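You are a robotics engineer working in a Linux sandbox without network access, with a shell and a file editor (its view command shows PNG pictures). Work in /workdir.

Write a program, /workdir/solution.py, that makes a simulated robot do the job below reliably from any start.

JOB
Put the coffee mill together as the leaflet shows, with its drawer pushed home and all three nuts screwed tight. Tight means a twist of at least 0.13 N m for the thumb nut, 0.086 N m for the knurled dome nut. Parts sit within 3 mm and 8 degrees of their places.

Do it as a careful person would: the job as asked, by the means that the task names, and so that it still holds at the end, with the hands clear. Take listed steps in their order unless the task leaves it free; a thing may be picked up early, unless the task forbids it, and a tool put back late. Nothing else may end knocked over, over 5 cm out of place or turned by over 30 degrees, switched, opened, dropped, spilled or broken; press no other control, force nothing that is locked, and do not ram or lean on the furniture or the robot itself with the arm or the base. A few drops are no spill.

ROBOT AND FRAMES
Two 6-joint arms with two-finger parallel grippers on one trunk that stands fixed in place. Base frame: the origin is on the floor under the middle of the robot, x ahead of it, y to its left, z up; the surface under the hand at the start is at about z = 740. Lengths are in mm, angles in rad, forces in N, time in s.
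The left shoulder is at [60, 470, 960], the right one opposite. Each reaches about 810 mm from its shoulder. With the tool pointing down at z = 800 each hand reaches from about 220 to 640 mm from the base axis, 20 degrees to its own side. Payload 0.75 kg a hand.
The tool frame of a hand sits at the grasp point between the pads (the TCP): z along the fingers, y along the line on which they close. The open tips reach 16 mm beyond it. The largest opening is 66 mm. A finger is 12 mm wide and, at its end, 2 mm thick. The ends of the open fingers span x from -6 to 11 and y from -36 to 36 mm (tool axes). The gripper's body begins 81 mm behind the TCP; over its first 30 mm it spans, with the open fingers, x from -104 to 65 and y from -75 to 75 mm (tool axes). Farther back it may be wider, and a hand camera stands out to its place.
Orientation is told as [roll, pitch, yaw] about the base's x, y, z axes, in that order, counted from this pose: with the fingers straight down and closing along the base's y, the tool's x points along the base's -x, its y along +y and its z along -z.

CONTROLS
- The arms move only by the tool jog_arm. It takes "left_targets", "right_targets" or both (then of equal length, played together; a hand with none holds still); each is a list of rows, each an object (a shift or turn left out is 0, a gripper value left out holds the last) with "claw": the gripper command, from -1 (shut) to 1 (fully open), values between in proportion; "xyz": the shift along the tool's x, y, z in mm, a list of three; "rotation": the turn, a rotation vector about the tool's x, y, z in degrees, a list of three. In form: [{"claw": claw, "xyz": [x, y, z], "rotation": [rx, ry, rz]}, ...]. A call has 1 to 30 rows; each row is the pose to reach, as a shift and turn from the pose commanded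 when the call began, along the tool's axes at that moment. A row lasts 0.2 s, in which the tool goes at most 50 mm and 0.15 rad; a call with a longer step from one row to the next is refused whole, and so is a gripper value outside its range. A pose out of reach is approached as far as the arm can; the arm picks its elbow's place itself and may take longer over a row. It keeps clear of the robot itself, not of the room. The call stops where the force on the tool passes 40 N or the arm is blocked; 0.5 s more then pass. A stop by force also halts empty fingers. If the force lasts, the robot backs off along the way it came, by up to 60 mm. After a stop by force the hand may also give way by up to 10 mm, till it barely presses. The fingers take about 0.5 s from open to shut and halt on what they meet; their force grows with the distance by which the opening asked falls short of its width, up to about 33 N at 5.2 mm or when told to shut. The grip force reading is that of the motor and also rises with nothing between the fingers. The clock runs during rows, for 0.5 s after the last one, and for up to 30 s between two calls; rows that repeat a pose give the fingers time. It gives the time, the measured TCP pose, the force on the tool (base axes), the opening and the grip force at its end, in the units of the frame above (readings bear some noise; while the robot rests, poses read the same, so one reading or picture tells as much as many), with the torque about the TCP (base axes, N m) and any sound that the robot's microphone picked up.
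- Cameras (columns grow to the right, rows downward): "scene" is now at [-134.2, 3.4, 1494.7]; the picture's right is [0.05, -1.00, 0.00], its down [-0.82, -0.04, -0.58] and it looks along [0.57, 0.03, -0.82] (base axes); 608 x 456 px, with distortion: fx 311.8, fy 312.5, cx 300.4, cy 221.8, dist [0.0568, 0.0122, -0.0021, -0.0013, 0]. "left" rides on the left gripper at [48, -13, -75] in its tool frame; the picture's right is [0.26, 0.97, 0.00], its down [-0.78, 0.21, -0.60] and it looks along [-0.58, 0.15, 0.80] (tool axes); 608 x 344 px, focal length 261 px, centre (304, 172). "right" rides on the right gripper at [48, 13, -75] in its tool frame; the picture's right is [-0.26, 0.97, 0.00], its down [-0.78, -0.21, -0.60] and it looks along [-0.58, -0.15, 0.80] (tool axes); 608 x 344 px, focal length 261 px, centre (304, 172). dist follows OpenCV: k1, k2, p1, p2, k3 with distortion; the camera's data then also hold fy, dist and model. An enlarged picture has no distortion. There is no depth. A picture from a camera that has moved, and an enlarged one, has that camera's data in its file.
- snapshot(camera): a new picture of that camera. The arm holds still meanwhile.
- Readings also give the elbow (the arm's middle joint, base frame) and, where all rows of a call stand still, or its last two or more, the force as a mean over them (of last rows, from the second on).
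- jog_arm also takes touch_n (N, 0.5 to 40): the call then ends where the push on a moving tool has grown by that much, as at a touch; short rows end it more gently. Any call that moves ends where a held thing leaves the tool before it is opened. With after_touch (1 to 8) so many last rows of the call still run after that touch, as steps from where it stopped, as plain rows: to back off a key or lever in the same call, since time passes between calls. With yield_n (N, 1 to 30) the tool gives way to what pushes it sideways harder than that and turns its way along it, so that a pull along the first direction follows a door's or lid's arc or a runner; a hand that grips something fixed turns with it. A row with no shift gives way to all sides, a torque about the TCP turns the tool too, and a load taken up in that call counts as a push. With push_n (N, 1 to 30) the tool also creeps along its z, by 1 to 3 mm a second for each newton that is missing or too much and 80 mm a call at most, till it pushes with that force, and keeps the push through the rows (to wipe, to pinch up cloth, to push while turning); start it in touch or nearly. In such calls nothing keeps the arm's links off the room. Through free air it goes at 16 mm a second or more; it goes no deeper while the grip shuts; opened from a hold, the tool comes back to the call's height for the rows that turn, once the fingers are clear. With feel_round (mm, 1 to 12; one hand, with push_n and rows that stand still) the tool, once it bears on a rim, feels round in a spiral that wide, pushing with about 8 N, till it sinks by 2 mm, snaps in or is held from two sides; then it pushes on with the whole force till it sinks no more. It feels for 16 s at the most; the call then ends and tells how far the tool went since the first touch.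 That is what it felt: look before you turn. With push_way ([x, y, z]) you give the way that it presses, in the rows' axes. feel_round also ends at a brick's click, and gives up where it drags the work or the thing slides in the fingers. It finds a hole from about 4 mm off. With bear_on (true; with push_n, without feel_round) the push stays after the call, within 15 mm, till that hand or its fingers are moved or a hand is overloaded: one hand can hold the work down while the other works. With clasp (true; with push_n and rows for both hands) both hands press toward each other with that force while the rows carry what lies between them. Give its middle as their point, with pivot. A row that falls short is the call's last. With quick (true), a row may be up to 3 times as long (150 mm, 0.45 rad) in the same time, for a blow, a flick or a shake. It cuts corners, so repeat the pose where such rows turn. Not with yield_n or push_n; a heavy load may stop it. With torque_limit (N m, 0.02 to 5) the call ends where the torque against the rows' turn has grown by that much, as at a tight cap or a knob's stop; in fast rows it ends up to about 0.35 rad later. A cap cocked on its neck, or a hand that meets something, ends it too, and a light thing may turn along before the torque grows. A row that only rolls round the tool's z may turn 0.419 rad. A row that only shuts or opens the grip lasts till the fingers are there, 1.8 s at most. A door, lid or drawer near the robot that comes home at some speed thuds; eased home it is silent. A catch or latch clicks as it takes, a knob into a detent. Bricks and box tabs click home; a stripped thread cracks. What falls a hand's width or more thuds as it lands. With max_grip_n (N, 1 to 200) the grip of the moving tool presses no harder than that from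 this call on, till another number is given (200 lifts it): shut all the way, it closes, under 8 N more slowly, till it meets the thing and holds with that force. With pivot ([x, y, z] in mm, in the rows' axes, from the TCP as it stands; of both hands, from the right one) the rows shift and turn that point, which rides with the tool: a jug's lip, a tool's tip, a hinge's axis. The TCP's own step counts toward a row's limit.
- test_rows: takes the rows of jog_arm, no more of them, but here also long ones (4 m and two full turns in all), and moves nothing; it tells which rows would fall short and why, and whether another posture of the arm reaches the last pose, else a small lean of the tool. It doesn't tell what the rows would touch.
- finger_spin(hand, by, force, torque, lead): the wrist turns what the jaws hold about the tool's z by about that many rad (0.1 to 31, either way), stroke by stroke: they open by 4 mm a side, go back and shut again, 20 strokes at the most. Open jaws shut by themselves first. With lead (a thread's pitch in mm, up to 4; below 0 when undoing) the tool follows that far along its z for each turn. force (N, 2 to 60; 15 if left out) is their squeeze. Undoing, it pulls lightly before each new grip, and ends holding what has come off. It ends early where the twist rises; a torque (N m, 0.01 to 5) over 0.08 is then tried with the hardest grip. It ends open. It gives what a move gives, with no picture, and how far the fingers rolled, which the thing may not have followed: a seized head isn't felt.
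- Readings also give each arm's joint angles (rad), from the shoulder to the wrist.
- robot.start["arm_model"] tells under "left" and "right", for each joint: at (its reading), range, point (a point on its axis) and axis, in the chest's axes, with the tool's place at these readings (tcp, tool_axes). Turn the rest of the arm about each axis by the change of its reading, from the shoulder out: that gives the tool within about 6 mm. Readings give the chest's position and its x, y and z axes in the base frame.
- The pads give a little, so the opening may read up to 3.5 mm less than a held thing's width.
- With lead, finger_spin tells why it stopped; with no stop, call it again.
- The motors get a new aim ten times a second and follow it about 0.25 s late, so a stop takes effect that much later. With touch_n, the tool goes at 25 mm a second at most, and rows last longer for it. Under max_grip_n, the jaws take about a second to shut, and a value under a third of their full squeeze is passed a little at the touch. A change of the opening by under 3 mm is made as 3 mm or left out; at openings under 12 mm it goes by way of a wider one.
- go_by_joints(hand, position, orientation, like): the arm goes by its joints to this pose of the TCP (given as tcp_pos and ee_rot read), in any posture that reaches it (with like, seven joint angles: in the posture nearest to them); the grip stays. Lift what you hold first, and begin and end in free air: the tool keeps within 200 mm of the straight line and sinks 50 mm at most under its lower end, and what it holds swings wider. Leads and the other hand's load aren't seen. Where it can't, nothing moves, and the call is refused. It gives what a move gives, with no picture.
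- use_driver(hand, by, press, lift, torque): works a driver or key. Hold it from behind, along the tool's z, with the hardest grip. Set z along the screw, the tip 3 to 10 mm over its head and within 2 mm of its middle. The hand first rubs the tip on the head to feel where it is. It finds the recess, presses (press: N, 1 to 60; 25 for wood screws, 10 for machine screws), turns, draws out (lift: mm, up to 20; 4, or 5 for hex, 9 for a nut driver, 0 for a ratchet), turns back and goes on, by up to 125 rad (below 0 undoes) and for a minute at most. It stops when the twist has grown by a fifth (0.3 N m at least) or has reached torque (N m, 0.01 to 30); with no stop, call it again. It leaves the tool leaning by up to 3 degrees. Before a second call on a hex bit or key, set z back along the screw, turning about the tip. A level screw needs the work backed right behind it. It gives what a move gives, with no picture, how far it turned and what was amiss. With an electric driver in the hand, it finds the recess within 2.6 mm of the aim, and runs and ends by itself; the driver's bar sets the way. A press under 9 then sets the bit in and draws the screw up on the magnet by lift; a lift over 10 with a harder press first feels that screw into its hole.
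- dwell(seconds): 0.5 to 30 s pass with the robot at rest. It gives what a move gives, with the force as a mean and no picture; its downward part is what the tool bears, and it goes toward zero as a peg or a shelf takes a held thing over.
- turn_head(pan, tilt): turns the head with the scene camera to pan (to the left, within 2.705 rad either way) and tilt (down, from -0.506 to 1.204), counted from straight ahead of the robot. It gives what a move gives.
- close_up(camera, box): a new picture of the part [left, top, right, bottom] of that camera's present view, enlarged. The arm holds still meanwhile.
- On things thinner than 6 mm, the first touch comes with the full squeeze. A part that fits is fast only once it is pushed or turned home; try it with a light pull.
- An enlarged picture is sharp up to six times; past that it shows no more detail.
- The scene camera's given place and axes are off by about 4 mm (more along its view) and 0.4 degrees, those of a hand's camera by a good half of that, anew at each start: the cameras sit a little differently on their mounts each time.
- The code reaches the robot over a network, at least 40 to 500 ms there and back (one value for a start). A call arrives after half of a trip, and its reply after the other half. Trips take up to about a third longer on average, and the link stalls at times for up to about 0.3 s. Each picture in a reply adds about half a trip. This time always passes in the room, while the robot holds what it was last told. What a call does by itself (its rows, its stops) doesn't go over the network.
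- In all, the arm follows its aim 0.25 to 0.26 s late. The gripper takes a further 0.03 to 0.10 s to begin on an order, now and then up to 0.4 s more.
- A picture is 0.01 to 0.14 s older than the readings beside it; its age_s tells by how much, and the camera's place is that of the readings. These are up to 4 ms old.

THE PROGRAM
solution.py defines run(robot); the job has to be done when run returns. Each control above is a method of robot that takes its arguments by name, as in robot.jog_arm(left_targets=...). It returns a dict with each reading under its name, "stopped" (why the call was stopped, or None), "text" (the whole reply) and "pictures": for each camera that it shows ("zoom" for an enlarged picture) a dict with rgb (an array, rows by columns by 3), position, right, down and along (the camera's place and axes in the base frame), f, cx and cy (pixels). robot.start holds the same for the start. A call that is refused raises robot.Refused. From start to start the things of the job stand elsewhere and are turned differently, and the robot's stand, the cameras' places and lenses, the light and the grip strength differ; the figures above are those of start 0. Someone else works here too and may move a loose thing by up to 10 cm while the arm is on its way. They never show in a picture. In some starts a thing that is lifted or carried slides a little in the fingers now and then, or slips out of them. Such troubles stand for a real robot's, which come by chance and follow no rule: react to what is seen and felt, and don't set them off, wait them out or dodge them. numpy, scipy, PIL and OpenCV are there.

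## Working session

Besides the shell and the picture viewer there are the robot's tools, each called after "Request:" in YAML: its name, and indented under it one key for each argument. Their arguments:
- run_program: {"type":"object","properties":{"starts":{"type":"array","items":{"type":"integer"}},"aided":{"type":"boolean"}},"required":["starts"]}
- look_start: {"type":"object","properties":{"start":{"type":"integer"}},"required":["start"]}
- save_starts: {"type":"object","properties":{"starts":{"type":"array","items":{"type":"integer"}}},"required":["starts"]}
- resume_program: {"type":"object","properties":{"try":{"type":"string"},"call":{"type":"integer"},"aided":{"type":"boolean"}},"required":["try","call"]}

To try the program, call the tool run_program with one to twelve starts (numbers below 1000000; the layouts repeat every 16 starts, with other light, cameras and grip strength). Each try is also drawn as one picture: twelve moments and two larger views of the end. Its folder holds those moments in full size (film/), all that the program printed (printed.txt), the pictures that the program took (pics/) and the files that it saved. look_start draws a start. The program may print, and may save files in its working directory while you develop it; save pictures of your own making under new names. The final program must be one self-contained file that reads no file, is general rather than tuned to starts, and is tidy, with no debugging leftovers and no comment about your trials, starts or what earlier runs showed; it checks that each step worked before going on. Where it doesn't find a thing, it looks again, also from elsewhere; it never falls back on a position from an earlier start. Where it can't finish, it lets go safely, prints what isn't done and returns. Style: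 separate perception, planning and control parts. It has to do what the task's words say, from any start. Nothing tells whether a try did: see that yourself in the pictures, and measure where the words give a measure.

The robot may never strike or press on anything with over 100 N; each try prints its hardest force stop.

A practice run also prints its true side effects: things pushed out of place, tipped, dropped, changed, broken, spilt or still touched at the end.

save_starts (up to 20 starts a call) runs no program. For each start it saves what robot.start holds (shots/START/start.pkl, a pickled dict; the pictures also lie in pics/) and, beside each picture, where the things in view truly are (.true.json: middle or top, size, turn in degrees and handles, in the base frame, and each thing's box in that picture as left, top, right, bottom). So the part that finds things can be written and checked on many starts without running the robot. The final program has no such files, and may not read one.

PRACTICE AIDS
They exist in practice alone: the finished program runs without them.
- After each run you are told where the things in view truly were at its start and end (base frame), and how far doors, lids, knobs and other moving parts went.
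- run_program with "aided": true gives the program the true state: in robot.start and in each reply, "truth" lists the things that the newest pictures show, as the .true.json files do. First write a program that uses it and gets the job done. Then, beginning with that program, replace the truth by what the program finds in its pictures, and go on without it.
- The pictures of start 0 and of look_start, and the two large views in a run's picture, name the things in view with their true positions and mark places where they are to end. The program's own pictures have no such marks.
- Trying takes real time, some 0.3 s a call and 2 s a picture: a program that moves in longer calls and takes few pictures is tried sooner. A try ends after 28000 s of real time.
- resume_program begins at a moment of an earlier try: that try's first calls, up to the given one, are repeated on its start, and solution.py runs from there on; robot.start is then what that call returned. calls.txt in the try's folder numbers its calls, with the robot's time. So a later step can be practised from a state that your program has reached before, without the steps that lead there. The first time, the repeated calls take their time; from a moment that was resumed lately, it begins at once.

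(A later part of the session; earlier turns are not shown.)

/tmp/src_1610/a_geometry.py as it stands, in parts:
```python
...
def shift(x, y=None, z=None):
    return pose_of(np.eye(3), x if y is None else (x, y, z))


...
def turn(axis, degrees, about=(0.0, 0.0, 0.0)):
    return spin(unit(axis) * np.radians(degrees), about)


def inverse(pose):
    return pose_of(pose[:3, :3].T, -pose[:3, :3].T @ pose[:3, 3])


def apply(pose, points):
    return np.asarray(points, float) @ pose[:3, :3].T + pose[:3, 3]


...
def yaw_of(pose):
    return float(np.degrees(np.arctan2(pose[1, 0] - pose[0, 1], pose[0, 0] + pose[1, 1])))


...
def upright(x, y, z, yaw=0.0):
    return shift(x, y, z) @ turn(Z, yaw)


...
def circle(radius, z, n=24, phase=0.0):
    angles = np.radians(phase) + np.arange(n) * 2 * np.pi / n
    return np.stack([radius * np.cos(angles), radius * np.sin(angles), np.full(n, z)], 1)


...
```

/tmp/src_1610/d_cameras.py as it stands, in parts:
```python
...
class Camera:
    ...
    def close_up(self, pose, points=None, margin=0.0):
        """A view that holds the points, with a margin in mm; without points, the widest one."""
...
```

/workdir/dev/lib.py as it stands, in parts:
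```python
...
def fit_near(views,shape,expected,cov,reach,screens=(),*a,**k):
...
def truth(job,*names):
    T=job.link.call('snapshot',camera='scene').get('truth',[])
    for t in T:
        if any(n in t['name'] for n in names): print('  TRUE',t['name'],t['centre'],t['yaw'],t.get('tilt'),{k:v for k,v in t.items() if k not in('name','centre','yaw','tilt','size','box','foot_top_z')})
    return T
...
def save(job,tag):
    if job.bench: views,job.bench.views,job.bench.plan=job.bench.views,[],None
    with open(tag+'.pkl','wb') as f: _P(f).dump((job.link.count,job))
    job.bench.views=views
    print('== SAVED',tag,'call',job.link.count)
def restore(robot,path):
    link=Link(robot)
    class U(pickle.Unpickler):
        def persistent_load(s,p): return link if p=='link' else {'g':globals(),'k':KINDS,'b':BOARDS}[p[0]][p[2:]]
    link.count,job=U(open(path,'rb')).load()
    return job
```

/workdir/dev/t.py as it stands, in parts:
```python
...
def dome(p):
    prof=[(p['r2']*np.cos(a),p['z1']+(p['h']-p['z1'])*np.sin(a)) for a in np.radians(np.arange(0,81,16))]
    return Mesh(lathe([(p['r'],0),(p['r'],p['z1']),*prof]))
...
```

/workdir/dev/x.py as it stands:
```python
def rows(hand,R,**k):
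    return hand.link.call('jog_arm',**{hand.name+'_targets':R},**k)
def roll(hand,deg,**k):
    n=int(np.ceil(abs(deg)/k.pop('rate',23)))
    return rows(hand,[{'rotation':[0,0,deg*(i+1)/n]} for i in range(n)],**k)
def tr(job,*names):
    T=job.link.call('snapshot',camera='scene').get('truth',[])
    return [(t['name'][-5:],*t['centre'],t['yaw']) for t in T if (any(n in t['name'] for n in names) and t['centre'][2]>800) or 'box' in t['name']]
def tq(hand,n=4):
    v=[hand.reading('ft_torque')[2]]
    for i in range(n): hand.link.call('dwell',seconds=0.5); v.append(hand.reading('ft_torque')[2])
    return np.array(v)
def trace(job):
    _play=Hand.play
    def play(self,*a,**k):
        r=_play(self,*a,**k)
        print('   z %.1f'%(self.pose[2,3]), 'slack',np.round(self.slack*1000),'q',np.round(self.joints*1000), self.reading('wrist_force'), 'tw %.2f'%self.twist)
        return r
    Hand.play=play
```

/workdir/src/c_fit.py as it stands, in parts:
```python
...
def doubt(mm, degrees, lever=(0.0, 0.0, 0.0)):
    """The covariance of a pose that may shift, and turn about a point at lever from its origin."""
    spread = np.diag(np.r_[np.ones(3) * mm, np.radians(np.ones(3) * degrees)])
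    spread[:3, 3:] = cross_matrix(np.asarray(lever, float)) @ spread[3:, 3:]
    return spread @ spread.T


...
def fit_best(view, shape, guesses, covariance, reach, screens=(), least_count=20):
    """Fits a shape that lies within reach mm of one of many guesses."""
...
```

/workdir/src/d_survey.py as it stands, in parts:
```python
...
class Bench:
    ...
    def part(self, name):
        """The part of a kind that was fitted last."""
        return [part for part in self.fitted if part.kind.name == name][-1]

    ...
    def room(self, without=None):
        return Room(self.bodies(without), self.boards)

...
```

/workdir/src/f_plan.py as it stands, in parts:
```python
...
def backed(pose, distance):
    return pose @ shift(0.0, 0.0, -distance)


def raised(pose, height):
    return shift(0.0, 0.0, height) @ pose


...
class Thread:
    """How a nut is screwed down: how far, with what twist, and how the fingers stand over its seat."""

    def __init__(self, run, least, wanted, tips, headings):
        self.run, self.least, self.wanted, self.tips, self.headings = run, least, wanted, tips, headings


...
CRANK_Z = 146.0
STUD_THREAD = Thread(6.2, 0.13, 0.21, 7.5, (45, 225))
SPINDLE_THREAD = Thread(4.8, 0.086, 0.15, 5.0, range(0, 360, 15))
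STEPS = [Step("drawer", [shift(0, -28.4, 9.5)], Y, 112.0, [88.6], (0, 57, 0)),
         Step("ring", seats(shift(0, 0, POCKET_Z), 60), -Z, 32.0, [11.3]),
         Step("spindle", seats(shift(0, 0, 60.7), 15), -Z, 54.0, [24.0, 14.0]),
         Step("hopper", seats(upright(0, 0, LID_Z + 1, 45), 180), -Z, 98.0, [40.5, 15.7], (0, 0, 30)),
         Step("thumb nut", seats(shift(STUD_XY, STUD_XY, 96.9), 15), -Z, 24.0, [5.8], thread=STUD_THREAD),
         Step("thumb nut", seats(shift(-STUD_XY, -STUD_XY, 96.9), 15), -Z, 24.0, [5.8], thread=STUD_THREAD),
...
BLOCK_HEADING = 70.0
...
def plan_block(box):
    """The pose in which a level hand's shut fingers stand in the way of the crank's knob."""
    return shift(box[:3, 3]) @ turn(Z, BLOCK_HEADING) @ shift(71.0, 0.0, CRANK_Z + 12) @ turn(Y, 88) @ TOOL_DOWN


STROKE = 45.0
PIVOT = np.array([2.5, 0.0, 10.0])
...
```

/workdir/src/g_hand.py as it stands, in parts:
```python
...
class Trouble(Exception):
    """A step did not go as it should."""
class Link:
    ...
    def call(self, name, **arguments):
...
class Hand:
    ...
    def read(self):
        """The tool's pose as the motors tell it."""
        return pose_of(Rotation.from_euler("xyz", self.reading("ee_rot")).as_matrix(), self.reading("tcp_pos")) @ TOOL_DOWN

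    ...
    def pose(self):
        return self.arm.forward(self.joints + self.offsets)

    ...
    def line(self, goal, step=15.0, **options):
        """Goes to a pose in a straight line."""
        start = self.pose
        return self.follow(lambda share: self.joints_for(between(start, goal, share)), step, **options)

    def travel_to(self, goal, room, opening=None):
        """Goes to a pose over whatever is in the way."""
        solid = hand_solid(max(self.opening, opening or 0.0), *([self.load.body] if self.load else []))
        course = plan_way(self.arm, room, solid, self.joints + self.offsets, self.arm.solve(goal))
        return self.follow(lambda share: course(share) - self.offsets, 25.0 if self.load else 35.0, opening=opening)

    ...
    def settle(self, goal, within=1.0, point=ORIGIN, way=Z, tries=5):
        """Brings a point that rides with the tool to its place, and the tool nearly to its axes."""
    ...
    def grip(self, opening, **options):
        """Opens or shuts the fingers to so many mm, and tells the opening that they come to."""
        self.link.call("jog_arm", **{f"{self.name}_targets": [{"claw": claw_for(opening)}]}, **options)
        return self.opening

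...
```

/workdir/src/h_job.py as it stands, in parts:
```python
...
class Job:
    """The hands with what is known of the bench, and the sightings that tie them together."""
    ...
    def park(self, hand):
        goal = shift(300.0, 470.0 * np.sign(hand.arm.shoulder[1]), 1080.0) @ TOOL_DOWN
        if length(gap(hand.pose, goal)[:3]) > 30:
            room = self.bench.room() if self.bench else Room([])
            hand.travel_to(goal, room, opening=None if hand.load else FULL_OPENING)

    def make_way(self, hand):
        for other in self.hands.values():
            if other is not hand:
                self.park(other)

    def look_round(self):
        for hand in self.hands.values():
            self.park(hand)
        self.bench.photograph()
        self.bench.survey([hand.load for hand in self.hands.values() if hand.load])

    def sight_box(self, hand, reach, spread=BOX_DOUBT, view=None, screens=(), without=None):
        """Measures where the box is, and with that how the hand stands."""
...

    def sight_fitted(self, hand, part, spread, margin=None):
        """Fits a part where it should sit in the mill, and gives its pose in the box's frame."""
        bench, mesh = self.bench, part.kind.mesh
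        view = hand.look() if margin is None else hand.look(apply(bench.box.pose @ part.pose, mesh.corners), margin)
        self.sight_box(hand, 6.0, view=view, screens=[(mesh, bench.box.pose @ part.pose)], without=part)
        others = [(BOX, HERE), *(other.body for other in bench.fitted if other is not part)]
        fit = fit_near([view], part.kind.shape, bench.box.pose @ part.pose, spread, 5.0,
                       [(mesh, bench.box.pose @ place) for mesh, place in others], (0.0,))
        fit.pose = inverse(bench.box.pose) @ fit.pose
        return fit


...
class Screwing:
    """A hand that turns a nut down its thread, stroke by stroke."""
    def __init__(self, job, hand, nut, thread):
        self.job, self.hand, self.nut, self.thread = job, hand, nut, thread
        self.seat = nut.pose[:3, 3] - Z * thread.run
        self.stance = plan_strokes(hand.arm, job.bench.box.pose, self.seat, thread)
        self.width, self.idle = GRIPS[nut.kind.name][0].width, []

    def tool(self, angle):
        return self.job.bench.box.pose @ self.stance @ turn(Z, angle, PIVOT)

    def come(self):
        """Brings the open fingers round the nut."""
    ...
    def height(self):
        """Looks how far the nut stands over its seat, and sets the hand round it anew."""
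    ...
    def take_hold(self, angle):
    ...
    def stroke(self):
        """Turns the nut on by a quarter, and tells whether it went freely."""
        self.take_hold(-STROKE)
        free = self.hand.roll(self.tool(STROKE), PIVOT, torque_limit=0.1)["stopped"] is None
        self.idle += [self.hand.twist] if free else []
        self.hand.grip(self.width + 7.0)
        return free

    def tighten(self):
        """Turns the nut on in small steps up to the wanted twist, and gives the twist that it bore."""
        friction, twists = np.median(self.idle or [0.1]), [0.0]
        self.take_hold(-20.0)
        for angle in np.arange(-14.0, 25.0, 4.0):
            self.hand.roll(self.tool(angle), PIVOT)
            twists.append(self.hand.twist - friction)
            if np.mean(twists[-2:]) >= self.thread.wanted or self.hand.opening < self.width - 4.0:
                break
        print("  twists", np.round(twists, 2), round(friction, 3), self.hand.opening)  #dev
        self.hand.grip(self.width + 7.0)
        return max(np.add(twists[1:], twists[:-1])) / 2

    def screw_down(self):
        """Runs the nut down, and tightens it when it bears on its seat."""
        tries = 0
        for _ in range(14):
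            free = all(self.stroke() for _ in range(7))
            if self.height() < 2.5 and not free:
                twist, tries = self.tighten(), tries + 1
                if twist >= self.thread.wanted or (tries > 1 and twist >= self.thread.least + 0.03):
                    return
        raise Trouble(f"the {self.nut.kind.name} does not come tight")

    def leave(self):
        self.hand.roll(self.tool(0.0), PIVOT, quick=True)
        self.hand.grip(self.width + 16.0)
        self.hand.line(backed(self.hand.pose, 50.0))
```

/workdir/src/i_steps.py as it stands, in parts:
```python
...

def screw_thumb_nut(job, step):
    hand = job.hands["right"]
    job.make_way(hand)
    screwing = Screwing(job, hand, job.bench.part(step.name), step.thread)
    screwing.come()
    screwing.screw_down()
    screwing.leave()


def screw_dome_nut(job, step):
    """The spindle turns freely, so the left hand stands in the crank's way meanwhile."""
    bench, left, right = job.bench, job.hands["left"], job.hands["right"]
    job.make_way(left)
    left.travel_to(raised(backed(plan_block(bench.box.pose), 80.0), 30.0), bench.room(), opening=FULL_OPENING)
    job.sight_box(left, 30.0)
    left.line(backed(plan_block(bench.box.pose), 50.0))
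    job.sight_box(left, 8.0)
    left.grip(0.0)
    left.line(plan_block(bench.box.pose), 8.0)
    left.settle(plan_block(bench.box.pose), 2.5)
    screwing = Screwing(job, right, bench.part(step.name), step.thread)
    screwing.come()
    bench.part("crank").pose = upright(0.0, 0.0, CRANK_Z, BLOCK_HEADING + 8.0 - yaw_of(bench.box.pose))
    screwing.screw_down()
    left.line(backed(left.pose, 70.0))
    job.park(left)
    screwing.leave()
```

```bash
cd /workdir
python3 - <<'EOF'
p='src/h_job.py'; s=open(p).read()
a=s.index("    def tighten(self):"); b=s.index("    def leave(self):")
s=s[:a]+'''    def tighten(self):
        """Turns the nut on in small steps up to the wanted twist, and gives the twist that it bore."""
        friction, twists, borne = np.median(self.idle or [0.1]), [], 0.0
        self.take_hold(-26.0)
        for angle in np.arange(-20.0, 31.0, 5.0):
            self.hand.roll(self.tool(angle), PIVOT)
            twists.append(self.hand.twist - friction)
            borne = max(borne, sum(twists[-3:]) / 3)
            if borne >= self.thread.wanted or self.hand.opening < self.width - 4.0:
                break
        print("  twists", np.round(twists, 2), round(friction, 3), self.hand.opening)  #dev
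        self.hand.grip(self.width + 7.0)
        return borne

    def screw_down(self):
        """Runs the nut down, and tightens it when it bears on its seat."""
        for _ in range(12):
            free = all(self.stroke() for _ in range(7))
            if self.height() < 3.0 and not free:
                twists = [self.tighten()]
                while len(twists) < 4 and 0.05 < twists[-1] < self.thread.wanted:
                    twists.append(self.tighten())
                if max(twists) >= self.thread.least + 0.04:
                    return
        raise Trouble(f"the {self.nut.kind.name} does not come tight")

    def turn_spindle(self, angle):
        """Turns the tight nut, and with it the spindle and the crank, by up to a stroke to the left."""
        half = np.clip(angle / 2, -STROKE, STROKE)
        self.take_hold(half)
        self.hand.roll(self.tool(-half), PIVOT, rows_each=2)
        self.hand.grip(self.width + 7.0)
        return 2 * half

'''+s[b:]
s=s.replace('''        self.seat = nut.pose[:3, 3] - Z * thread.run
''','''        self.seat = np.r_[nut.pose[:2, 3], thread.seat]
''')
s=s.replace('''    def sight_fitted(self''','''    def sight_crank(self):
        """Finds with the head's camera which way the crank points, in degrees from the box's x."""
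        bench, crank = self.bench, self.bench.part("crank")
        view = bench.camera.close_up(bench.head, apply(bench.box.pose, [*circle(95.0, CRANK_Z + 36), *circle(100.0, 0.0)]))
        rest = [(BOX, HERE), *(part.body for part in bench.fitted if part is not crank)]
        box = fit_near([view], rest, bench.box.pose, doubt([3, 3, 3], 0.3), 8.0).pose
        guesses = [box @ upright(0.0, 0.0, CRANK_Z, yaw_of(crank.pose) + angle) for angle in range(-40, 41, 4)]
        fit = fit_best(view, crank.kind.shape, guesses, doubt(1.0, [1.0, 1.0, 3.0]), 2.5, [(mesh, box @ pose) for mesh, pose in rest])
        if fit.score < 0.25:
            raise Trouble("the crank is not in sight")
        crank.pose = upright(0.0, 0.0, CRANK_Z, yaw_of(inverse(box) @ fit.pose))
        print("  crank at %.1f (base %.1f) %.2f" % (yaw_of(crank.pose), yaw_of(fit.pose), fit.score))  #dev
        return yaw_of(crank.pose)

    def sight_fitted(self''')
open(p,'w').write(s)

p='src/f_plan.py'; s=open(p).read()
s=s.replace('''    """How a nut is screwed down: how far, with what twist, and how the fingers stand over its seat."""

    def __init__(self, run, least, wanted, tips, headings):
        self.run, self.least,''','''    """How a nut is screwed down: to what height, with what twist, and how the fingers stand over its seat."""

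    def __init__(self, seat, least, wanted, tips, headings):
        self.seat, self.least,''').replace("self.headings = run, least","self.headings = seat, least")
s=s.replace("Thread(6.2, 0.13, 0.21, 7.5,","Thread(90.7, 0.13, 0.21, 7.5,").replace("Thread(4.8, 0.086, 0.15, 5.0,","Thread(CRANK_Z + 12, 0.086, 0.18, 5.0,")
open(p,'w').write(s)

p='src/i_steps.py'; s=open(p).read()
a=s.index("def screw_thumb_nut")
s=s[:a]+'''def screw_thumb_nut(job, step):
    hand = job.hands["right"]
    job.make_way(hand)
    screwing = Screwing(job, hand, job.bench.part(step.name), step.thread)
    screwing.come()
    try:
        screwing.screw_down()
    finally:
        screwing.leave()


def screw_dome_nut(job, step):
    """The spindle turns freely, so the left hand stands in the crank's way meanwhile."""
    bench, left, right = job.bench, job.hands["left"], job.hands["right"]
    left.travel_to(raised(backed(plan_block(bench.box.pose), 80.0), 30.0), bench.room(), opening=FULL_OPENING)
    job.sight_box(left, 30.0)
    left.line(backed(plan_block(bench.box.pose), 50.0))
    job.sight_box(left, 8.0)
    left.grip(0.0)
    left.line(plan_block(bench.box.pose), 8.0)
    left.settle(plan_block(bench.box.pose), 2.5)
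    screwing = Screwing(job, right, bench.part(step.name), step.thread)
    try:
        screwing.come()
        bench.part("crank").pose = upright(0.0, 0.0, CRANK_Z, BLOCK_HEADING + 14.0 - yaw_of(bench.box.pose))
        screwing.screw_down()
    finally:
        screwing.leave()
        left.line(backed(shift(left.pose[:3, 1] * -8.0) @ left.pose, 70.0))
        job.park(left)


def point_crank(job, step):
    """Turns the crank to the side that the leaflet shows."""
    crank, screwing = job.bench.part("crank"), Screwing(job, job.hands["right"], job.bench.part(step.name), step.thread)
    angle = -job.sight_crank()
    screwing.come()
    try:
        for _ in range(6):
            crank.pose = turn(Z, screwing.turn_spindle(angle)) @ crank.pose
            angle = -job.sight_crank()
            if abs(angle) < 2.0:
                return
    finally:
        screwing.leave()
    if abs(angle) > 6.0:
        raise Trouble("the crank does not stay where it is turned")
'''
open(p,'w').write(s)
EOF
cat > src/j_run.py <<'EOF'

# =============================================================================
# The job.
# =============================================================================

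TRIES = 4
TASKS = [("find the parts", get_bearings, None), ("bring the box within reach", move_box, None),
         ("put in the drawer", fit_drawer, STEPS[0]), ("push the drawer home", push_drawer, STEPS[0]),
         ("put in the ring burr", fit_part, STEPS[1]), ("put in the spindle", fit_part, STEPS[2]),
         ("put on the hopper", fit_part, STEPS[3]),
         ("put on the first thumb nut", fit_part, STEPS[4]), ("tighten the first thumb nut", screw_thumb_nut, STEPS[4]),
         ("put on the second thumb nut", fit_part, STEPS[5]), ("tighten the second thumb nut", screw_thumb_nut, STEPS[5]),
         ("put on the crank", fit_part, STEPS[6]),
         ("put on the dome nut", fit_part, STEPS[7]), ("tighten the dome nut", screw_dome_nut, STEPS[7]),
         ("turn the crank as the leaflet shows", point_crank, STEPS[7])]


def attempt(job, name, action, step):
    """Does a task. After trouble it looks at the whole bench again and starts the task anew."""
    for number in range(TRIES):
        try:
            if number:
                job.look_round()
            action(job, *([step] if step else []))
            return True
        except Trouble as trouble:
            print(f"Could not {name}: {trouble}.")
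            on_trouble(job)  #dev
    return False


def work(job, tasks):
    for number, task in enumerate(tasks):
        if not attempt(job, *task):
            return [name for name, _, _ in tasks[number:]]
        on_done(job, task[0])  #dev
    return []


def run(robot):
    job = Job(robot)
    undone = work(job, TASKS)
    for hand in job.hands.values():
        job.park(hand)
    print("Not done: " + ", ".join(undone) + "." if undone else "The coffee mill is put together.")
EOF
cat >> dev/lib.py <<'EOF'
def on_trouble(job):
    T=job.link.call('snapshot',camera='scene').get('truth',[])
    print('  TROUBLE call',job.link.count,'; '.join('%s %s y%s t%s'%(t['name'].split()[-2 if 'nut' in t['name'] else -1],[int(v) for v in t['centre']],t['yaw'],t.get('tilt')) for t in T if 'board' not in t['name']))
    if job.bench: save(job,'trouble%d'%job.link.count)
def on_done(job,name):
    print('DONE',name,'t=%d'%job.link.readings['time_s']); save(job,'t%02d'%[t[0] for t in TASKS].index(name))
EOF
cat > solution.py <<'EOF'
exec(open('/workdir/dev/lib.py').read()); exec(open('/workdir/dev/x.py').read())
def run(robot):
    job=restore(robot,'/workdir/runs/031_start1/dome.pkl')
    print(work(job,TASKS[-2:])); job.park(job.hands['right']); truth(job,'crank','dome','spindle')
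EOF
```

```text
(no output)
```

Request:
resume_program:
  try: "031_start1"
  call: 645
  aided: true

```text
start 1: the program ran to its end; ended at 1290 s after 184 calls; force stops 0; side effects: none; picture: runs/034_start1/film.png
truly, at the start (base frame, mm): coffee mill box middle [585.0, 14.0, 791.0], turned 80.0 degrees; mill drawer middle [500.0, 296.0, 769.0], turned 143.0 degrees; ring burr middle [492.0, 176.0, 762.0], turned -5.0 degrees; burr spindle middle [667.0, 184.0, 804.0], turned -90.0 degrees; mill hopper middle [655.0, -205.0, 776.0], turned -90.0 degrees; mill crank middle [423.0, -264.0, 758.0], turned 24.0 degrees; thumb nut middle [553.0, -165.0, 758.0], turned -104.0 degrees; thumb nut middle [494.0, -156.0, 758.0], turned 69.0 degrees; knurled dome nut middle [576.0, -355.0, 750.0], turned -166.0 degrees; burr board middle [597.0, 229.0, 752.0], turned -90.0 degrees
truly, at the end (base frame, mm): coffee mill box middle [294.0, -80.0, 791.0], turned 179.0 degrees; mill drawer middle [294.0, -51.0, 769.0], turned 179.0 degrees; ring burr middle [294.0, -80.0, 827.0], turned 60.0 degrees; burr spindle middle [293.0, -80.0, 855.0], turned -77.0 degrees; mill hopper middle [293.0, -80.0, 853.0], turned -136.0 degrees; mill crank middle [251.0, -79.0, 903.0], turned 178.0 degrees; thumb nut middle [347.0, -29.0, 839.0], turned -90.0 degrees; thumb nut middle [242.0, -132.0, 839.0], turned -87.0 degrees; knurled dome nut middle [292.0, -80.0, 908.0], turned 5.0 degrees
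  [1] box 0.59 n374 [-2.2 -2.1 -2.7  0.2 -0.3 -0.7]
  [2] box 0.57 n439 [-0.1 -0.5  0.3 -0.1  0.1  0. ]
  [3] box 0.59 n301 [ 2.7  2.4 -0.4  0.1  0.   0.6]
  [4] box 0.58 n337 [ 0.5  0.2  0.6  0.1 -0.1 -0.1]
  [5] box 0.51 n255 [-0.3  0.6  0.3  0.2  0.1 -0.1]
  [6] dome nut 0.67 n117 [ 0.3  0.1  0.3  0.  -0.  -0. ]
  off [-0.26 -0.22  1.5   0.71  1.73 -1.72]
  height 5.1 [0.08 0.12 0.04 0.12 0.13 0.1 ]
  [7] box 0.50 n246 [ 0.4 -0.2 -0.  -0.  -0.   0.1]
  [8] dome nut 0.65 n114 [ 0.2  0.1 -1.5  0.1 -0.2  0. ]
  off [-0.14 -1.11 -0.32 -0.29 -0.34  0.54]
  height 3.7 [0.15 0.1  0.15 0.12 0.11 0.05]
  [9] box 0.51 n247 [-0.4 -0.2  0.2 -0.1  0.1 -0.1]
  [10] dome nut 0.68 n115 [-0.  -0.1 -1.3  0.2 -0.3 -0. ]
  off [ 0.36 -0.95 -0.24  0.18  0.12 -0.34]
  height 2.4 [0.11 0.1  0.06 0.08 0.11 0.1 ]
  STOP 774 jog_arm stopped in row 9 (right hand): the torque grew by the amount asked; the commanded pose is now the measured one
  [11] box 0.52 n253 [ 0.   0.  -0.5  0.  -0.  -0.1]
  [12] dome nut 0.69 n115 [-0.1  0.1 -0.7  0.2 -0.4 -0. ]
  off [ 0.54 -0.89  0.19 -0.31 -0.37 -0.25]
  height 1.6 [0.11 0.1  0.11 0.15 0.08 0.17]
  twists [0.17 0.09 0.04 0.04 0.02 0.02 0.15 0.15 0.16 0.16 0.18] 0.108 20.0
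  twists [0.15 0.22 0.18] 0.108 20.0
DONE tighten the dome nut t=1258
== SAVED t13 call 804
  [13] box 0.56 n384 [-1.8 -1.4 -1.9  0.1 -0.3  0.1]
  crank at -92.5 (base 87.1) 0.67
  [14] box 0.60 n304 [-0.7 -0.  -0.1 -0.1  0.   0.4]
  [15] box 0.62 n337 [ 0.5 -0.3  0.   0.  -0.  -0. ]
  [16] box 0.52 n383 [-1.9 -1.8 -1.3  0.2 -0.3 -0.1]
  crank at -4.2 (base 175.5) 0.51
  [17] box 0.53 n386 [-1.7 -1.8 -1.6  0.2 -0.3 -0.1]
  crank at -1.9 (base 177.8) 0.54
DONE turn the crank as the leaflet shows t=1286
== SAVED t14 call 827
[]
  TRUE burr spindle [293.0, -80.0, 855.0] -77.0 1 {}
  TRUE mill crank [251.0, -79.0, 903.0] 178.0 1 {}
  TRUE knurled dome nut [292.0, -80.0, 908.0] 5.0 1 {}
```

```bash
cd /workdir && sed -i 's/Thread(CRANK_Z + 12, 0.086, 0.18, 5.0,/Thread(CRANK_Z + 13, 0.086, 0.18, 4.0,/' src/f_plan.py && cat >> dev/lib.py <<'EOF'
import builtins
def quiet():
    global print
    def print(*a,**k):
        s=' '.join(str(x) for x in a)
        with open('log.txt','a') as f: f.write(s+'\n')
        if s.startswith(('Could not','Not done','The coffee')): builtins.print(s)
EOF
cat > solution.py <<'EOF'
exec(open('/workdir/dev/lib.py').read()); exec(open('/workdir/dev/x.py').read()); quiet()
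EOF
free -m
```

```text
               total        used        free      shared  buff/cache   available
Mem:            3984         303        3729          13         151        3680
Swap:              0           0           0
```

Request:
run_program:
  starts: [0,2,3,4,5,6,7,8,9,10,11,12]
  aided: true

```text
start 0: the simulator could not run this start; take another

start 2: the simulator could not run this start; take another

start 3: the program did not end by itself; ended at 50 s after 18 calls; force stops 0; side effects: none; picture: runs/035_start3/film.png
truly, at the start (base frame, mm): coffee mill box middle [525.0, 71.0, 791.0], turned -107.0 degrees; mill drawer middle [575.0, 379.0, 768.0], turned -166.0 degrees; ring burr middle [483.0, 277.0, 762.0], turned 82.0 degrees; burr spindle middle [627.0, 228.0, 804.0], turned -91.0 degrees; mill hopper middle [605.0, -155.0, 776.0], turned -90.0 degrees; mill crank middle [451.0, -287.0, 764.0], turned 133.0 degrees; thumb nut middle [567.0, -283.0, 748.0], turned -24.0 degrees; thumb nut middle [492.0, -134.0, 758.0], turned 150.0 degrees; knurled dome nut middle [473.0, -180.0, 760.0], turned 147.0 degrees; hopper board middle [545.0, -155.0, 745.0], turned -90.0 degrees
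truly, at the end (base frame, mm): coffee mill box middle [525.0, 71.0, 791.0], turned -107.0 degrees; mill drawer middle [575.0, 379.0, 768.0], turned -166.0 degrees; ring burr middle [483.0, 277.0, 762.0], turned 82.0 degrees; burr spindle middle [627.0, 228.0, 804.0], turned -91.0 degrees; mill hopper middle [605.0, -155.0, 776.0], turned -90.0 degrees; mill crank middle [451.0, -287.0, 764.0], turned 133.0 degrees; thumb nut middle [567.0, -283.0, 748.0], turned -24.0 degrees; thumb nut middle [492.0, -134.0, 758.0], turned 150.0 degrees; knurled dome nut middle [473.0, -180.0, 760.0], turned 147.0 degrees

start 4: the simulator could not run this start; take another

start 5: the simulator could not run this start; take another

start 6: the program ran to its end; ended at 1359 s after 569 calls; force stops 0; side effects: none; picture: runs/035_start6/film.png
truly, at the start (base frame, mm): coffee mill box middle [520.0, 8.0, 791.0], turned -92.0 degrees; mill drawer middle [459.0, 285.0, 769.0], turned -27.0 degrees; ring burr middle [562.0, 181.0, 762.0], turned 32.0 degrees; burr spindle middle [626.0, 194.0, 804.0], turned -86.0 degrees; mill hopper middle [613.0, -192.0, 776.0], turned 100.0 degrees; mill crank middle [472.0, -266.0, 768.0], turned 86.0 degrees; thumb nut middle [521.0, -129.0, 758.0], turned 50.0 degrees; thumb nut middle [476.0, -138.0, 758.0], turned -129.0 degrees; knurled dome nut middle [401.0, -288.0, 750.0], turned 174.0 degrees; hopper board middle [545.0, -205.0, 745.0], turned -90.0 degrees; burr board middle [554.0, 235.0, 752.0], turned -86.0 degrees
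truly, at the end (base frame, mm): coffee mill box middle [300.0, -81.0, 791.0], turned -177.0 degrees; mill drawer middle [298.0, -52.0, 769.0], turned -177.0 degrees; ring burr middle [300.0, -81.0, 827.0], turned -57.0 degrees; burr spindle middle [300.0, -81.0, 855.0], turned -117.0 degrees; mill hopper middle [300.0, -81.0, 853.0], turned 48.0 degrees; mill crank middle [276.0, -45.0, 899.0], turned 123.0 degrees; thumb nut middle [350.0, -27.0, 839.0], turned 67.0 degrees; thumb nut middle [251.0, -135.0, 839.0], turned 53.0 degrees; knurled dome nut middle [401.0, -288.0, 750.0], turned 174.0 degrees
Could not put on the dome nut: the dome nut is not where it was.
Could not put on the dome nut: the dome nut is not where it was.
Could not put on the dome nut: the dome nut is not where it was.
Could not put on the dome nut: the dome nut is not where it was.
Not done: put on the dome nut, tighten the dome nut, turn the crank as the leaflet shows.

start 7: the program ran to its end; ended at 1315 s after 633 calls; force stops 0; side effects: none; picture: runs/035_start7/film.png
truly, at the start (base frame, mm): coffee mill box middle [496.0, 7.0, 791.0], turned 20.0 degrees; mill drawer middle [445.0, 291.0, 769.0], turned -58.0 degrees; ring burr middle [616.0, 273.0, 762.0], turned -27.0 degrees; burr spindle middle [626.0, 179.0, 804.0], turned -88.0 degrees; mill hopper middle [630.0, -248.0, 776.0], turned -92.0 degrees; mill crank middle [480.0, -226.0, 768.0], turned 20.0 degrees; thumb nut middle [536.0, -116.0, 758.0], turned 176.0 degrees; thumb nut middle [471.0, -120.0, 758.0], turned -70.0 degrees; knurled dome nut middle [459.0, -308.0, 760.0], turned 31.0 degrees; hopper board middle [545.0, -205.0, 745.0], turned -90.0 degrees; burr board middle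 [555.0, 221.0, 752.0], turned -88.0 degrees
truly, at the end (base frame, mm): coffee mill box middle [291.0, -76.0, 791.0], turned 180.0 degrees; mill drawer middle [290.0, -47.0, 769.0], turned 180.0 degrees; ring burr middle [290.0, -76.0, 827.0], turned -120.0 degrees; burr spindle middle [290.0, -76.0, 855.0], turned -91.0 degrees; mill hopper middle [290.0, -77.0, 853.0], turned -135.0 degrees; mill crank middle [253.0, -54.0, 899.0], turned 148.0 degrees; thumb nut middle [343.0, -25.0, 839.0], turned 142.0 degrees; thumb nut middle [239.0, -128.0, 839.0], turned 58.0 degrees; knurled dome nut middle [459.0, -308.0, 760.0], turned 31.0 degrees
Could not put on the hopper: the box is not where it was.
Could not put on the dome nut: the dome nut is not where it was.
Could not put on the dome nut: the dome nut is not where it was.
Could not put on the dome nut: the dome nut is not where it was.
Could not put on the dome nut: the dome nut is not where it was.
Not done: put on the dome nut, tighten the dome nut, turn the crank as the leaflet shows.

start 8: the program did not end by itself; ended at 37 s after 18 calls; force stops 0; side effects: none; picture: runs/035_start8/film.png
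truly, at the start (base frame, mm): coffee mill box middle [459.0, 16.0, 791.0], turned -114.0 degrees; mill drawer middle [536.0, 329.0, 769.0], turned -148.0 degrees; ring burr middle [570.0, 181.0, 762.0], turned -36.0 degrees; burr spindle middle [636.0, 201.0, 804.0], turned -84.0 degrees; mill hopper middle [644.0, -262.0, 776.0], turned 2.0 degrees; mill crank middle [408.0, -277.0, 765.0], turned 59.0 degrees; thumb nut middle [475.0, -126.0, 758.0], turned -129.0 degrees; thumb nut middle [521.0, -141.0, 758.0], turned -173.0 degrees; knurled dome nut middle [496.0, -332.0, 750.0], turned 156.0 degrees; hopper board middle [545.0, -205.0, 745.0], turned -90.0 degrees
truly, at the end (base frame, mm): coffee mill box middle [459.0, 16.0, 791.0], turned -114.0 degrees; mill drawer middle [536.0, 329.0, 769.0], turned -148.0 degrees; ring burr middle [570.0, 181.0, 762.0], turned -36.0 degrees; burr spindle middle [636.0, 201.0, 804.0], turned -84.0 degrees; mill hopper middle [644.0, -262.0, 776.0], turned 2.0 degrees; mill crank middle [408.0, -277.0, 765.0], turned 59.0 degrees; thumb nut middle [475.0, -126.0, 758.0], turned -129.0 degrees; thumb nut middle [521.0, -141.0, 758.0], turned -173.0 degrees; knurled dome nut middle [496.0, -332.0, 750.0], turned 156.0 degrees

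start 9: the program ran to its end; ended at 1539 s after 765 calls; force stops 0; side effects: none; picture: runs/035_start9/film.png
truly, at the start (base frame, mm): coffee mill box middle [525.0, -40.0, 791.0], turned 17.0 degrees; mill drawer middle [457.0, 220.0, 769.0], turned 3.0 degrees; ring burr middle [574.0, 216.0, 762.0], turned -49.0 degrees; burr spindle middle [625.0, 133.0, 804.0], turned -86.0 degrees; mill hopper middle [605.0, -255.0, 776.0], turned -90.0 degrees; mill crank middle [464.0, -284.0, 768.0], turned -36.0 degrees; thumb nut middle [536.0, -186.0, 758.0], turned -124.0 degrees; thumb nut middle [478.0, -168.0, 758.0], turned 136.0 degrees; knurled dome nut middle [379.0, -297.0, 750.0], turned -12.0 degrees; hopper board middle [545.0, -255.0, 745.0], turned -90.0 degrees; burr board middle [552.0, 173.0, 752.0], turned -86.0 degrees
truly, at the end (base frame, mm): coffee mill box middle [299.0, -68.0, 791.0], turned 178.0 degrees; mill drawer middle [299.0, -39.0, 769.0], turned 178.0 degrees; ring burr middle [298.0, -68.0, 827.0], turned -122.0 degrees; burr spindle middle [298.0, -68.0, 855.0], turned -138.0 degrees; mill hopper middle [298.0, -68.0, 853.0], turned -137.0 degrees; mill crank middle [255.0, -65.0, 903.0], turned 177.0 degrees; thumb nut middle [352.0, -18.0, 839.0], turned -116.0 degrees; thumb nut middle [245.0, -119.0, 839.0], turned -74.0 degrees; knurled dome nut middle [296.0, -67.0, 908.0], turned -51.0 degrees
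The coffee mill is put together.

start 10: the program ran to its end; ended at 198 s after 69 calls; force stops 0; side effects: none; picture: runs/035_start10/film.png
truly, at the start (base frame, mm): coffee mill box middle [500.0, -48.0, 791.0], turned -84.0 degrees; mill drawer middle [572.0, 105.0, 769.0], turned -174.0 degrees; ring burr middle [431.0, 248.0, 759.0], turned -111.0 degrees; burr spindle middle [629.0, 126.0, 804.0], turned -88.0 degrees; mill hopper middle [635.0, -346.0, 776.0], turned 139.0 degrees; mill crank middle [440.0, -290.0, 768.0], turned 94.0 degrees; thumb nut middle [520.0, -195.0, 758.0], turned 90.0 degrees; thumb nut middle [520.0, -255.0, 758.0], turned 90.0 degrees; knurled dome nut middle [460.0, -373.0, 750.0], turned 100.0 degrees; burr board middle [558.0, 168.0, 752.0], turned -88.0 degrees; hopper board middle [545.0, -255.0, 745.0], turned -90.0 degrees
truly, at the end (base frame, mm): coffee mill box middle [295.0, -70.0, 791.0], turned -178.0 degrees; mill drawer middle [572.0, 105.0, 769.0], turned -174.0 degrees; ring burr middle [431.0, 248.0, 759.0], turned -111.0 degrees; burr spindle middle [629.0, 126.0, 804.0], turned -88.0 degrees; mill hopper middle [635.0, -346.0, 776.0], turned 139.0 degrees; mill crank middle [440.0, -290.0, 768.0], turned 94.0 degrees; thumb nut middle [520.0, -195.0, 758.0], turned 90.0 degrees; thumb nut middle [520.0, -255.0, 758.0], turned 90.0 degrees; knurled dome nut middle [460.0, -373.0, 750.0], turned 100.0 degrees
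Could not put in the drawer: no hand can take the drawer.
Could not put in the drawer: no hand can take the drawer.
Could not put in the drawer: no hand can take the drawer.
Could not put in the drawer: no hand can take the drawer.
Not done: put in the drawer, push the drawer home, put in the ring burr, put in the spindle, put on the hopper, put on the first thumb nut, tighten the first thumb nut, put on the second thumb nut, tighten the second thumb nut, put on the crank, put on the dome nut, tighten the dome nut, turn the crank as the leaflet shows.

start 11: the program ran to its end; ended at 1607 s after 759 calls; force stops 0; side effects: none; picture: runs/035_start11/film.png
truly, at the start (base frame, mm): coffee mill box middle [566.0, 5.0, 791.0], turned 82.0 degrees; mill drawer middle [432.0, 261.0, 769.0], turned -48.0 degrees; ring burr middle [567.0, 301.0, 760.0], turned -86.0 degrees; burr spindle middle [626.0, 151.0, 804.0], turned -91.0 degrees; mill hopper middle [605.0, -205.0, 776.0], turned -90.0 degrees; mill crank middle [408.0, -300.0, 765.0], turned 55.0 degrees; thumb nut middle [534.0, -148.0, 758.0], turned 108.0 degrees; thumb nut middle [600.0, -331.0, 748.0], turned 16.0 degrees; knurled dome nut middle [546.0, -337.0, 750.0], turned 88.0 degrees; hopper board middle [545.0, -205.0, 745.0], turned -90.0 degrees; burr board middle [557.0, 198.0, 752.0], turned -91.0 degrees
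truly, at the end (base frame, mm): coffee mill box middle [293.0, -79.0, 791.0], turned 180.0 degrees; mill drawer middle [294.0, -49.0, 769.0], turned -180.0 degrees; ring burr middle [293.0, -79.0, 827.0], turned -120.0 degrees; burr spindle middle [293.0, -78.0, 855.0], turned -76.0 degrees; mill hopper middle [294.0, -78.0, 853.0], turned -135.0 degrees; mill crank middle [251.0, -77.0, 904.0], turned 180.0 degrees; thumb nut middle [241.0, -131.0, 839.0], turned -71.0 degrees; thumb nut middle [345.0, -27.0, 839.0], turned 180.0 degrees; knurled dome nut middle [293.0, -78.0, 908.0], turned 1.0 degrees
The coffee mill is put together.

start 12: the program ran to its end; ended at 166 s after 58 calls; force stops 0; side effects: none; picture: runs/035_start12/film.png
truly, at the start (base frame, mm): coffee mill box middle [493.0, -76.0, 791.0], turned -106.0 degrees; mill drawer middle [521.0, 239.0, 769.0], turned 70.0 degrees; ring burr middle [630.0, 224.0, 762.0], turned 157.0 degrees; burr spindle middle [641.0, 94.0, 804.0], turned -90.0 degrees; mill hopper middle [620.0, -355.0, 776.0], turned 3.0 degrees; mill crank middle [460.0, -306.0, 768.0], turned -90.0 degrees; thumb nut middle [480.0, -231.0, 758.0], turned -88.0 degrees; thumb nut middle [527.0, -236.0, 758.0], turned 117.0 degrees; knurled dome nut middle [377.0, -333.0, 750.0], turned 105.0 degrees; burr board middle [571.0, 138.0, 752.0], turned -90.0 degrees; hopper board middle [545.0, -305.0, 745.0], turned -90.0 degrees
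truly, at the end (base frame, mm): coffee mill box middle [294.0, -68.0, 791.0], turned -175.0 degrees; mill drawer middle [523.0, 292.0, 759.0], turned 73.0 degrees; ring burr middle [630.0, 224.0, 762.0], turned 157.0 degrees; burr spindle middle [641.0, 94.0, 804.0], turned -90.0 degrees; mill hopper middle [620.0, -355.0, 776.0], turned 3.0 degrees; mill crank middle [460.0, -306.0, 768.0], turned -90.0 degrees; thumb nut middle [480.0, -231.0, 758.0], turned -88.0 degrees; thumb nut middle [527.0, -236.0, 758.0], turned 117.0 degrees; knurled dome nut middle [377.0, -333.0, 750.0], turned 105.0 degrees
Could not put in the drawer: the drawer is not where it was.
Could not put in the drawer: no hand can take the drawer.
Could not put in the drawer: no hand can take the drawer.
Could not put in the drawer: no hand can take the drawer.
Not done: put in the drawer, push the drawer home, put in the ring burr, put in the spindle, put on the hopper, put on the first thumb nut, tighten the first thumb nut, put on the second thumb nut, tighten the second thumb nut, put on the crank, put on the dome nut, tighten the dome nut, turn the crank as the leaflet shows.
```

```bash
cd /workdir; ls runs/ | grep 035; tail -5 runs/035_start3/printed.txt runs/035_start8/printed.txt; ls runs/035_start0 runs/035_start2 2>&1 | head; dmesg 2>/dev/null | tail -5; cat /sys/fs/cgroup/memory.events 2>/dev/null; cat /sys/fs/cgroup/memory.max; df -h /workdir | tail -1; for s in 6 7 9 11; do echo "== $s"; grep -h "DONE\|PICK\|SLID\|BLOCKED\|TROUBLE\|MISSED\|SOUND\|twists\|CHECK\|Could" runs/035_start$s/log.txt | cut -c1-150 | sed 's/  */ /g'| grep -v "^DONE"; done
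```

```text
035_start0
035_start10
035_start11
035_start12
035_start2
035_start3
035_start4
035_start5
035_start6
035_start7
035_start8
035_start9
runs/035_start0:
fits
log.txt
pics
printed.txt
solution.py

runs/035_start2:
fits
log.txt
/dev/vda        252G  2.5G   79G   3% /
== 6
PICK drawer left 15 0.5
 CHECK drawer [ 0.13 -0.03 0.25 -0.08 -0.07 -0.03]
PICK ring left 25 6.3
 CHECK ring [-0.28 0.37 0.62 -0.06 0.24 -0.32]
PICK spindle left 25 2.5
 CHECK spindle [ 0.11 0.18 -0.57 -0.08 0.28 0.14]
PICK hopper right -25 3.0
 CHECK hopper [ 0.47 0.73 0.29 0.43 -0.26 0.16]
PICK thumb nut right -5 0.8
 CHECK thumb nut [-0.54 -0.44 0.28 0.6 0.45 0. ]
 twists [ 0.2 0.21 0.15 0.09 0.03 0.02 -0.03 0.17 0.31 0.28] 0.08 18.2
PICK thumb nut right 10 1.6
 CHECK thumb nut [-0.41 -0.31 -0.34 0.03 -0.14 -0.1 ]
 twists [0.14 0.09 0.04 0.07 0.23 0.27 0.33] 0.111 18.0
PICK crank right 0 1.8
 CHECK crank [-0.12 -0.12 1.07 6.45 3.2 0.41]
PICK dome nut right -5 1.1
Could not put on the dome nut: the dome nut is not where it was.
 TROUBLE call 538 box [300, -81, 791] y-177.0 t0; drawer [298, -52, 769] y-177.0 t0; burr [300, -81, 827] y-57.0 t0; spindle [300, -81, 855] y-117.0 
PICK dome nut right -5 1.1
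Could not put on the dome nut: the dome nut is not where it was.
 TROUBLE call 548 box [300, -81, 791] y-177.0 t0; drawer [298, -52, 769] y-177.0 t0; burr [300, -81, 827] y-57.0 t0; spindle [300, -81, 855] y-117.0 
PICK dome nut right -5 1.1
Could not put on the dome nut: the dome nut is not where it was.
 TROUBLE call 558 box [300, -81, 791] y-177.0 t0; drawer [298, -52, 769] y-177.0 t0; burr [300, -81, 827] y-57.0 t0; spindle [300, -81, 855] y-117.0 
PICK dome nut right -5 1.1
Could not put on the dome nut: the dome nut is not where it was.
 TROUBLE call 568 box [300, -81, 791] y-177.0 t0; drawer [298, -52, 769] y-177.0 t0; burr [300, -81, 827] y-57.0 t0; spindle [300, -81, 855] y-117.0 
== 7
PICK drawer left 15 0.6
 CHECK drawer [-0.19 -0.29 0.33 -0.22 -0.2 -0.23]
PICK ring left 25 6.3
 CHECK ring [-0.23 -0.27 0.77 0.14 0.01 0.43]
PICK spindle left 30 2.6
 CHECK spindle [ 0.24 0.02 -0.34 0.11 0.25 0.29]
PICK hopper right -25 2.7
Could not put on the hopper: the box is not where it was.
 TROUBLE call 170 box [295, -73, 791] y180.0 t0; drawer [295, -44, 769] y180.0 t0; burr [296, -73, 827] y-120.0 t0; spindle [295, -73, 855] y-89.0 t0
 CHECK hopper [-0.17 0.82 0.22 0.32 0.11 0.15]
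PICK thumb nut right -10 0.8
 CHECK thumb nut [ 0.68 -0.59 0.22 0.21 -0.03 0.06]
 twists [ 0.17 0.11 0.05 0.04 -0.04 0.19 0.26 0.25] 0.084 18.0
PICK thumb nut right 10 2.3
 CHECK thumb nut [-0.77 0.24 -0.51 0.26 -0.15 -0.09]
 twists [ 0.19 0.21 0.2 0.12 0.12 0.05 -0.07 0.17 0.28 0.25] 0.113 18.4
PICK crank right 0 2.1
 CHECK crank [0.01 0.05 1.12 5.24 5.59 0.73]
PICK dome nut right -5 1.3
Could not put on the dome nut: the dome nut is not where it was.
 TROUBLE call 596 box [291, -76, 791] y180.0 t0; drawer [290, -47, 769] y180.0 t0; burr [290, -76, 827] y-120.0 t0; spindle [290, -76, 855] y-91.0 t2
PICK dome nut right -10 1.3
Could not put on the dome nut: the dome nut is not where it was.
 TROUBLE call 608 box [291, -76, 791] y180.0 t0; drawer [290, -47, 769] y180.0 t0; burr [290, -76, 827] y-120.0 t0; spindle [290, -76, 855] y-91.0 t2
PICK dome nut right -10 1.3
Could not put on the dome nut: the dome nut is not where it was.
 TROUBLE call 620 box [291, -76, 791] y180.0 t0; drawer [290, -47, 769] y180.0 t0; burr [290, -76, 827] y-120.0 t0; spindle [290, -76, 855] y-91.0 t2
PICK dome nut right -10 1.3
Could not put on the dome nut: the dome nut is not where it was.
 TROUBLE call 632 box [291, -76, 791] y180.0 t0; drawer [290, -47, 769] y180.0 t0; burr [290, -76, 827] y-120.0 t0; spindle [290, -76, 855] y-91.0 t2
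== 9
PICK drawer left 15 0.6
 CHECK drawer [-0.28 0.57 0.15 -0.05 -0.15 -0.2 ]
PICK ring left 20 6.0
 CHECK ring [-0.01 0.36 0.88 -0.03 -0.04 -0.03]
PICK spindle left 30 3.0
 BLOCKED spindle 14.0
 CHECK spindle [-0.37 -0.03 -0.5 0.21 0.19 0.05]
PICK hopper right -20 2.2
 CHECK hopper [ 0.99 -0.21 0.6 0.15 0.02 -0.09]
PICK thumb nut right -5 0.6
 CHECK thumb nut [-0.38 -0.41 0.14 0.16 0.48 -0.01]
 twists [0.17 0.16 0.12 0.03 0.16 0.34 0.43] 0.099 17.9
PICK thumb nut right 10 1.2
 CHECK thumb nut [-0.68 0.57 -0.24 0.11 -0.42 -0.05]
 twists [ 0.09 0. -0.06 0.16 0.35 0.34] 0.124 17.9
PICK crank right 0 2.2
 CHECK crank [-2.34 2.02 -1.22 2.38 2.64 -0.29]
PICK dome nut right 0 0.4
 CHECK dome nut [-0.26 0.19 1.85 -0.46 0.64 0.08]
 twists [0.1 0.06 0.03 0.17 0.2 0.18] 0.112 20.2
== 11
PICK drawer left 15 0.6
 CHECK drawer [-0.21 -0.04 0.18 -0.15 -0.11 -0.19]
PICK ring left 25 6.2
 CHECK ring [-0.32 0.11 0.68 0. 0.1 0.21]
PICK spindle left 30 2.8
 CHECK spindle [ 0.61 0.38 -0.76 -0.17 0.31 0.53]
PICK hopper right -25 2.6
 CHECK hopper [-0.51 0.37 0.22 0.48 0.1 -0.12]
PICK thumb nut right -15 1.2
 CHECK thumb nut [ 0.62 -0.33 0.71 -0.26 0.98 0.09]
 twists [0.21 0.27 0.17] 0.104 18.6
PICK thumb nut right 5 1.6
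 CHECK thumb nut [ 0.12 0.83 0.73 0.27 -0.06 0.07]
 twists [0.35 0.38] 0.138 18.1
PICK crank right -10 2.1
 CHECK crank [-0.13 -0.34 -0.02 7.31 0.28 0.02]
PICK dome nut right -5 0.6
 CHECK dome nut [ 0.01 -0.15 0.54 -0.52 -0.11 0.07]
 twists [0.13 0.17 0.2 0.2 ] 0.121 20.0tail: option used in invalid context -- 5
cat: /sys/fs/cgroup/memory.max: No such file or directory
```

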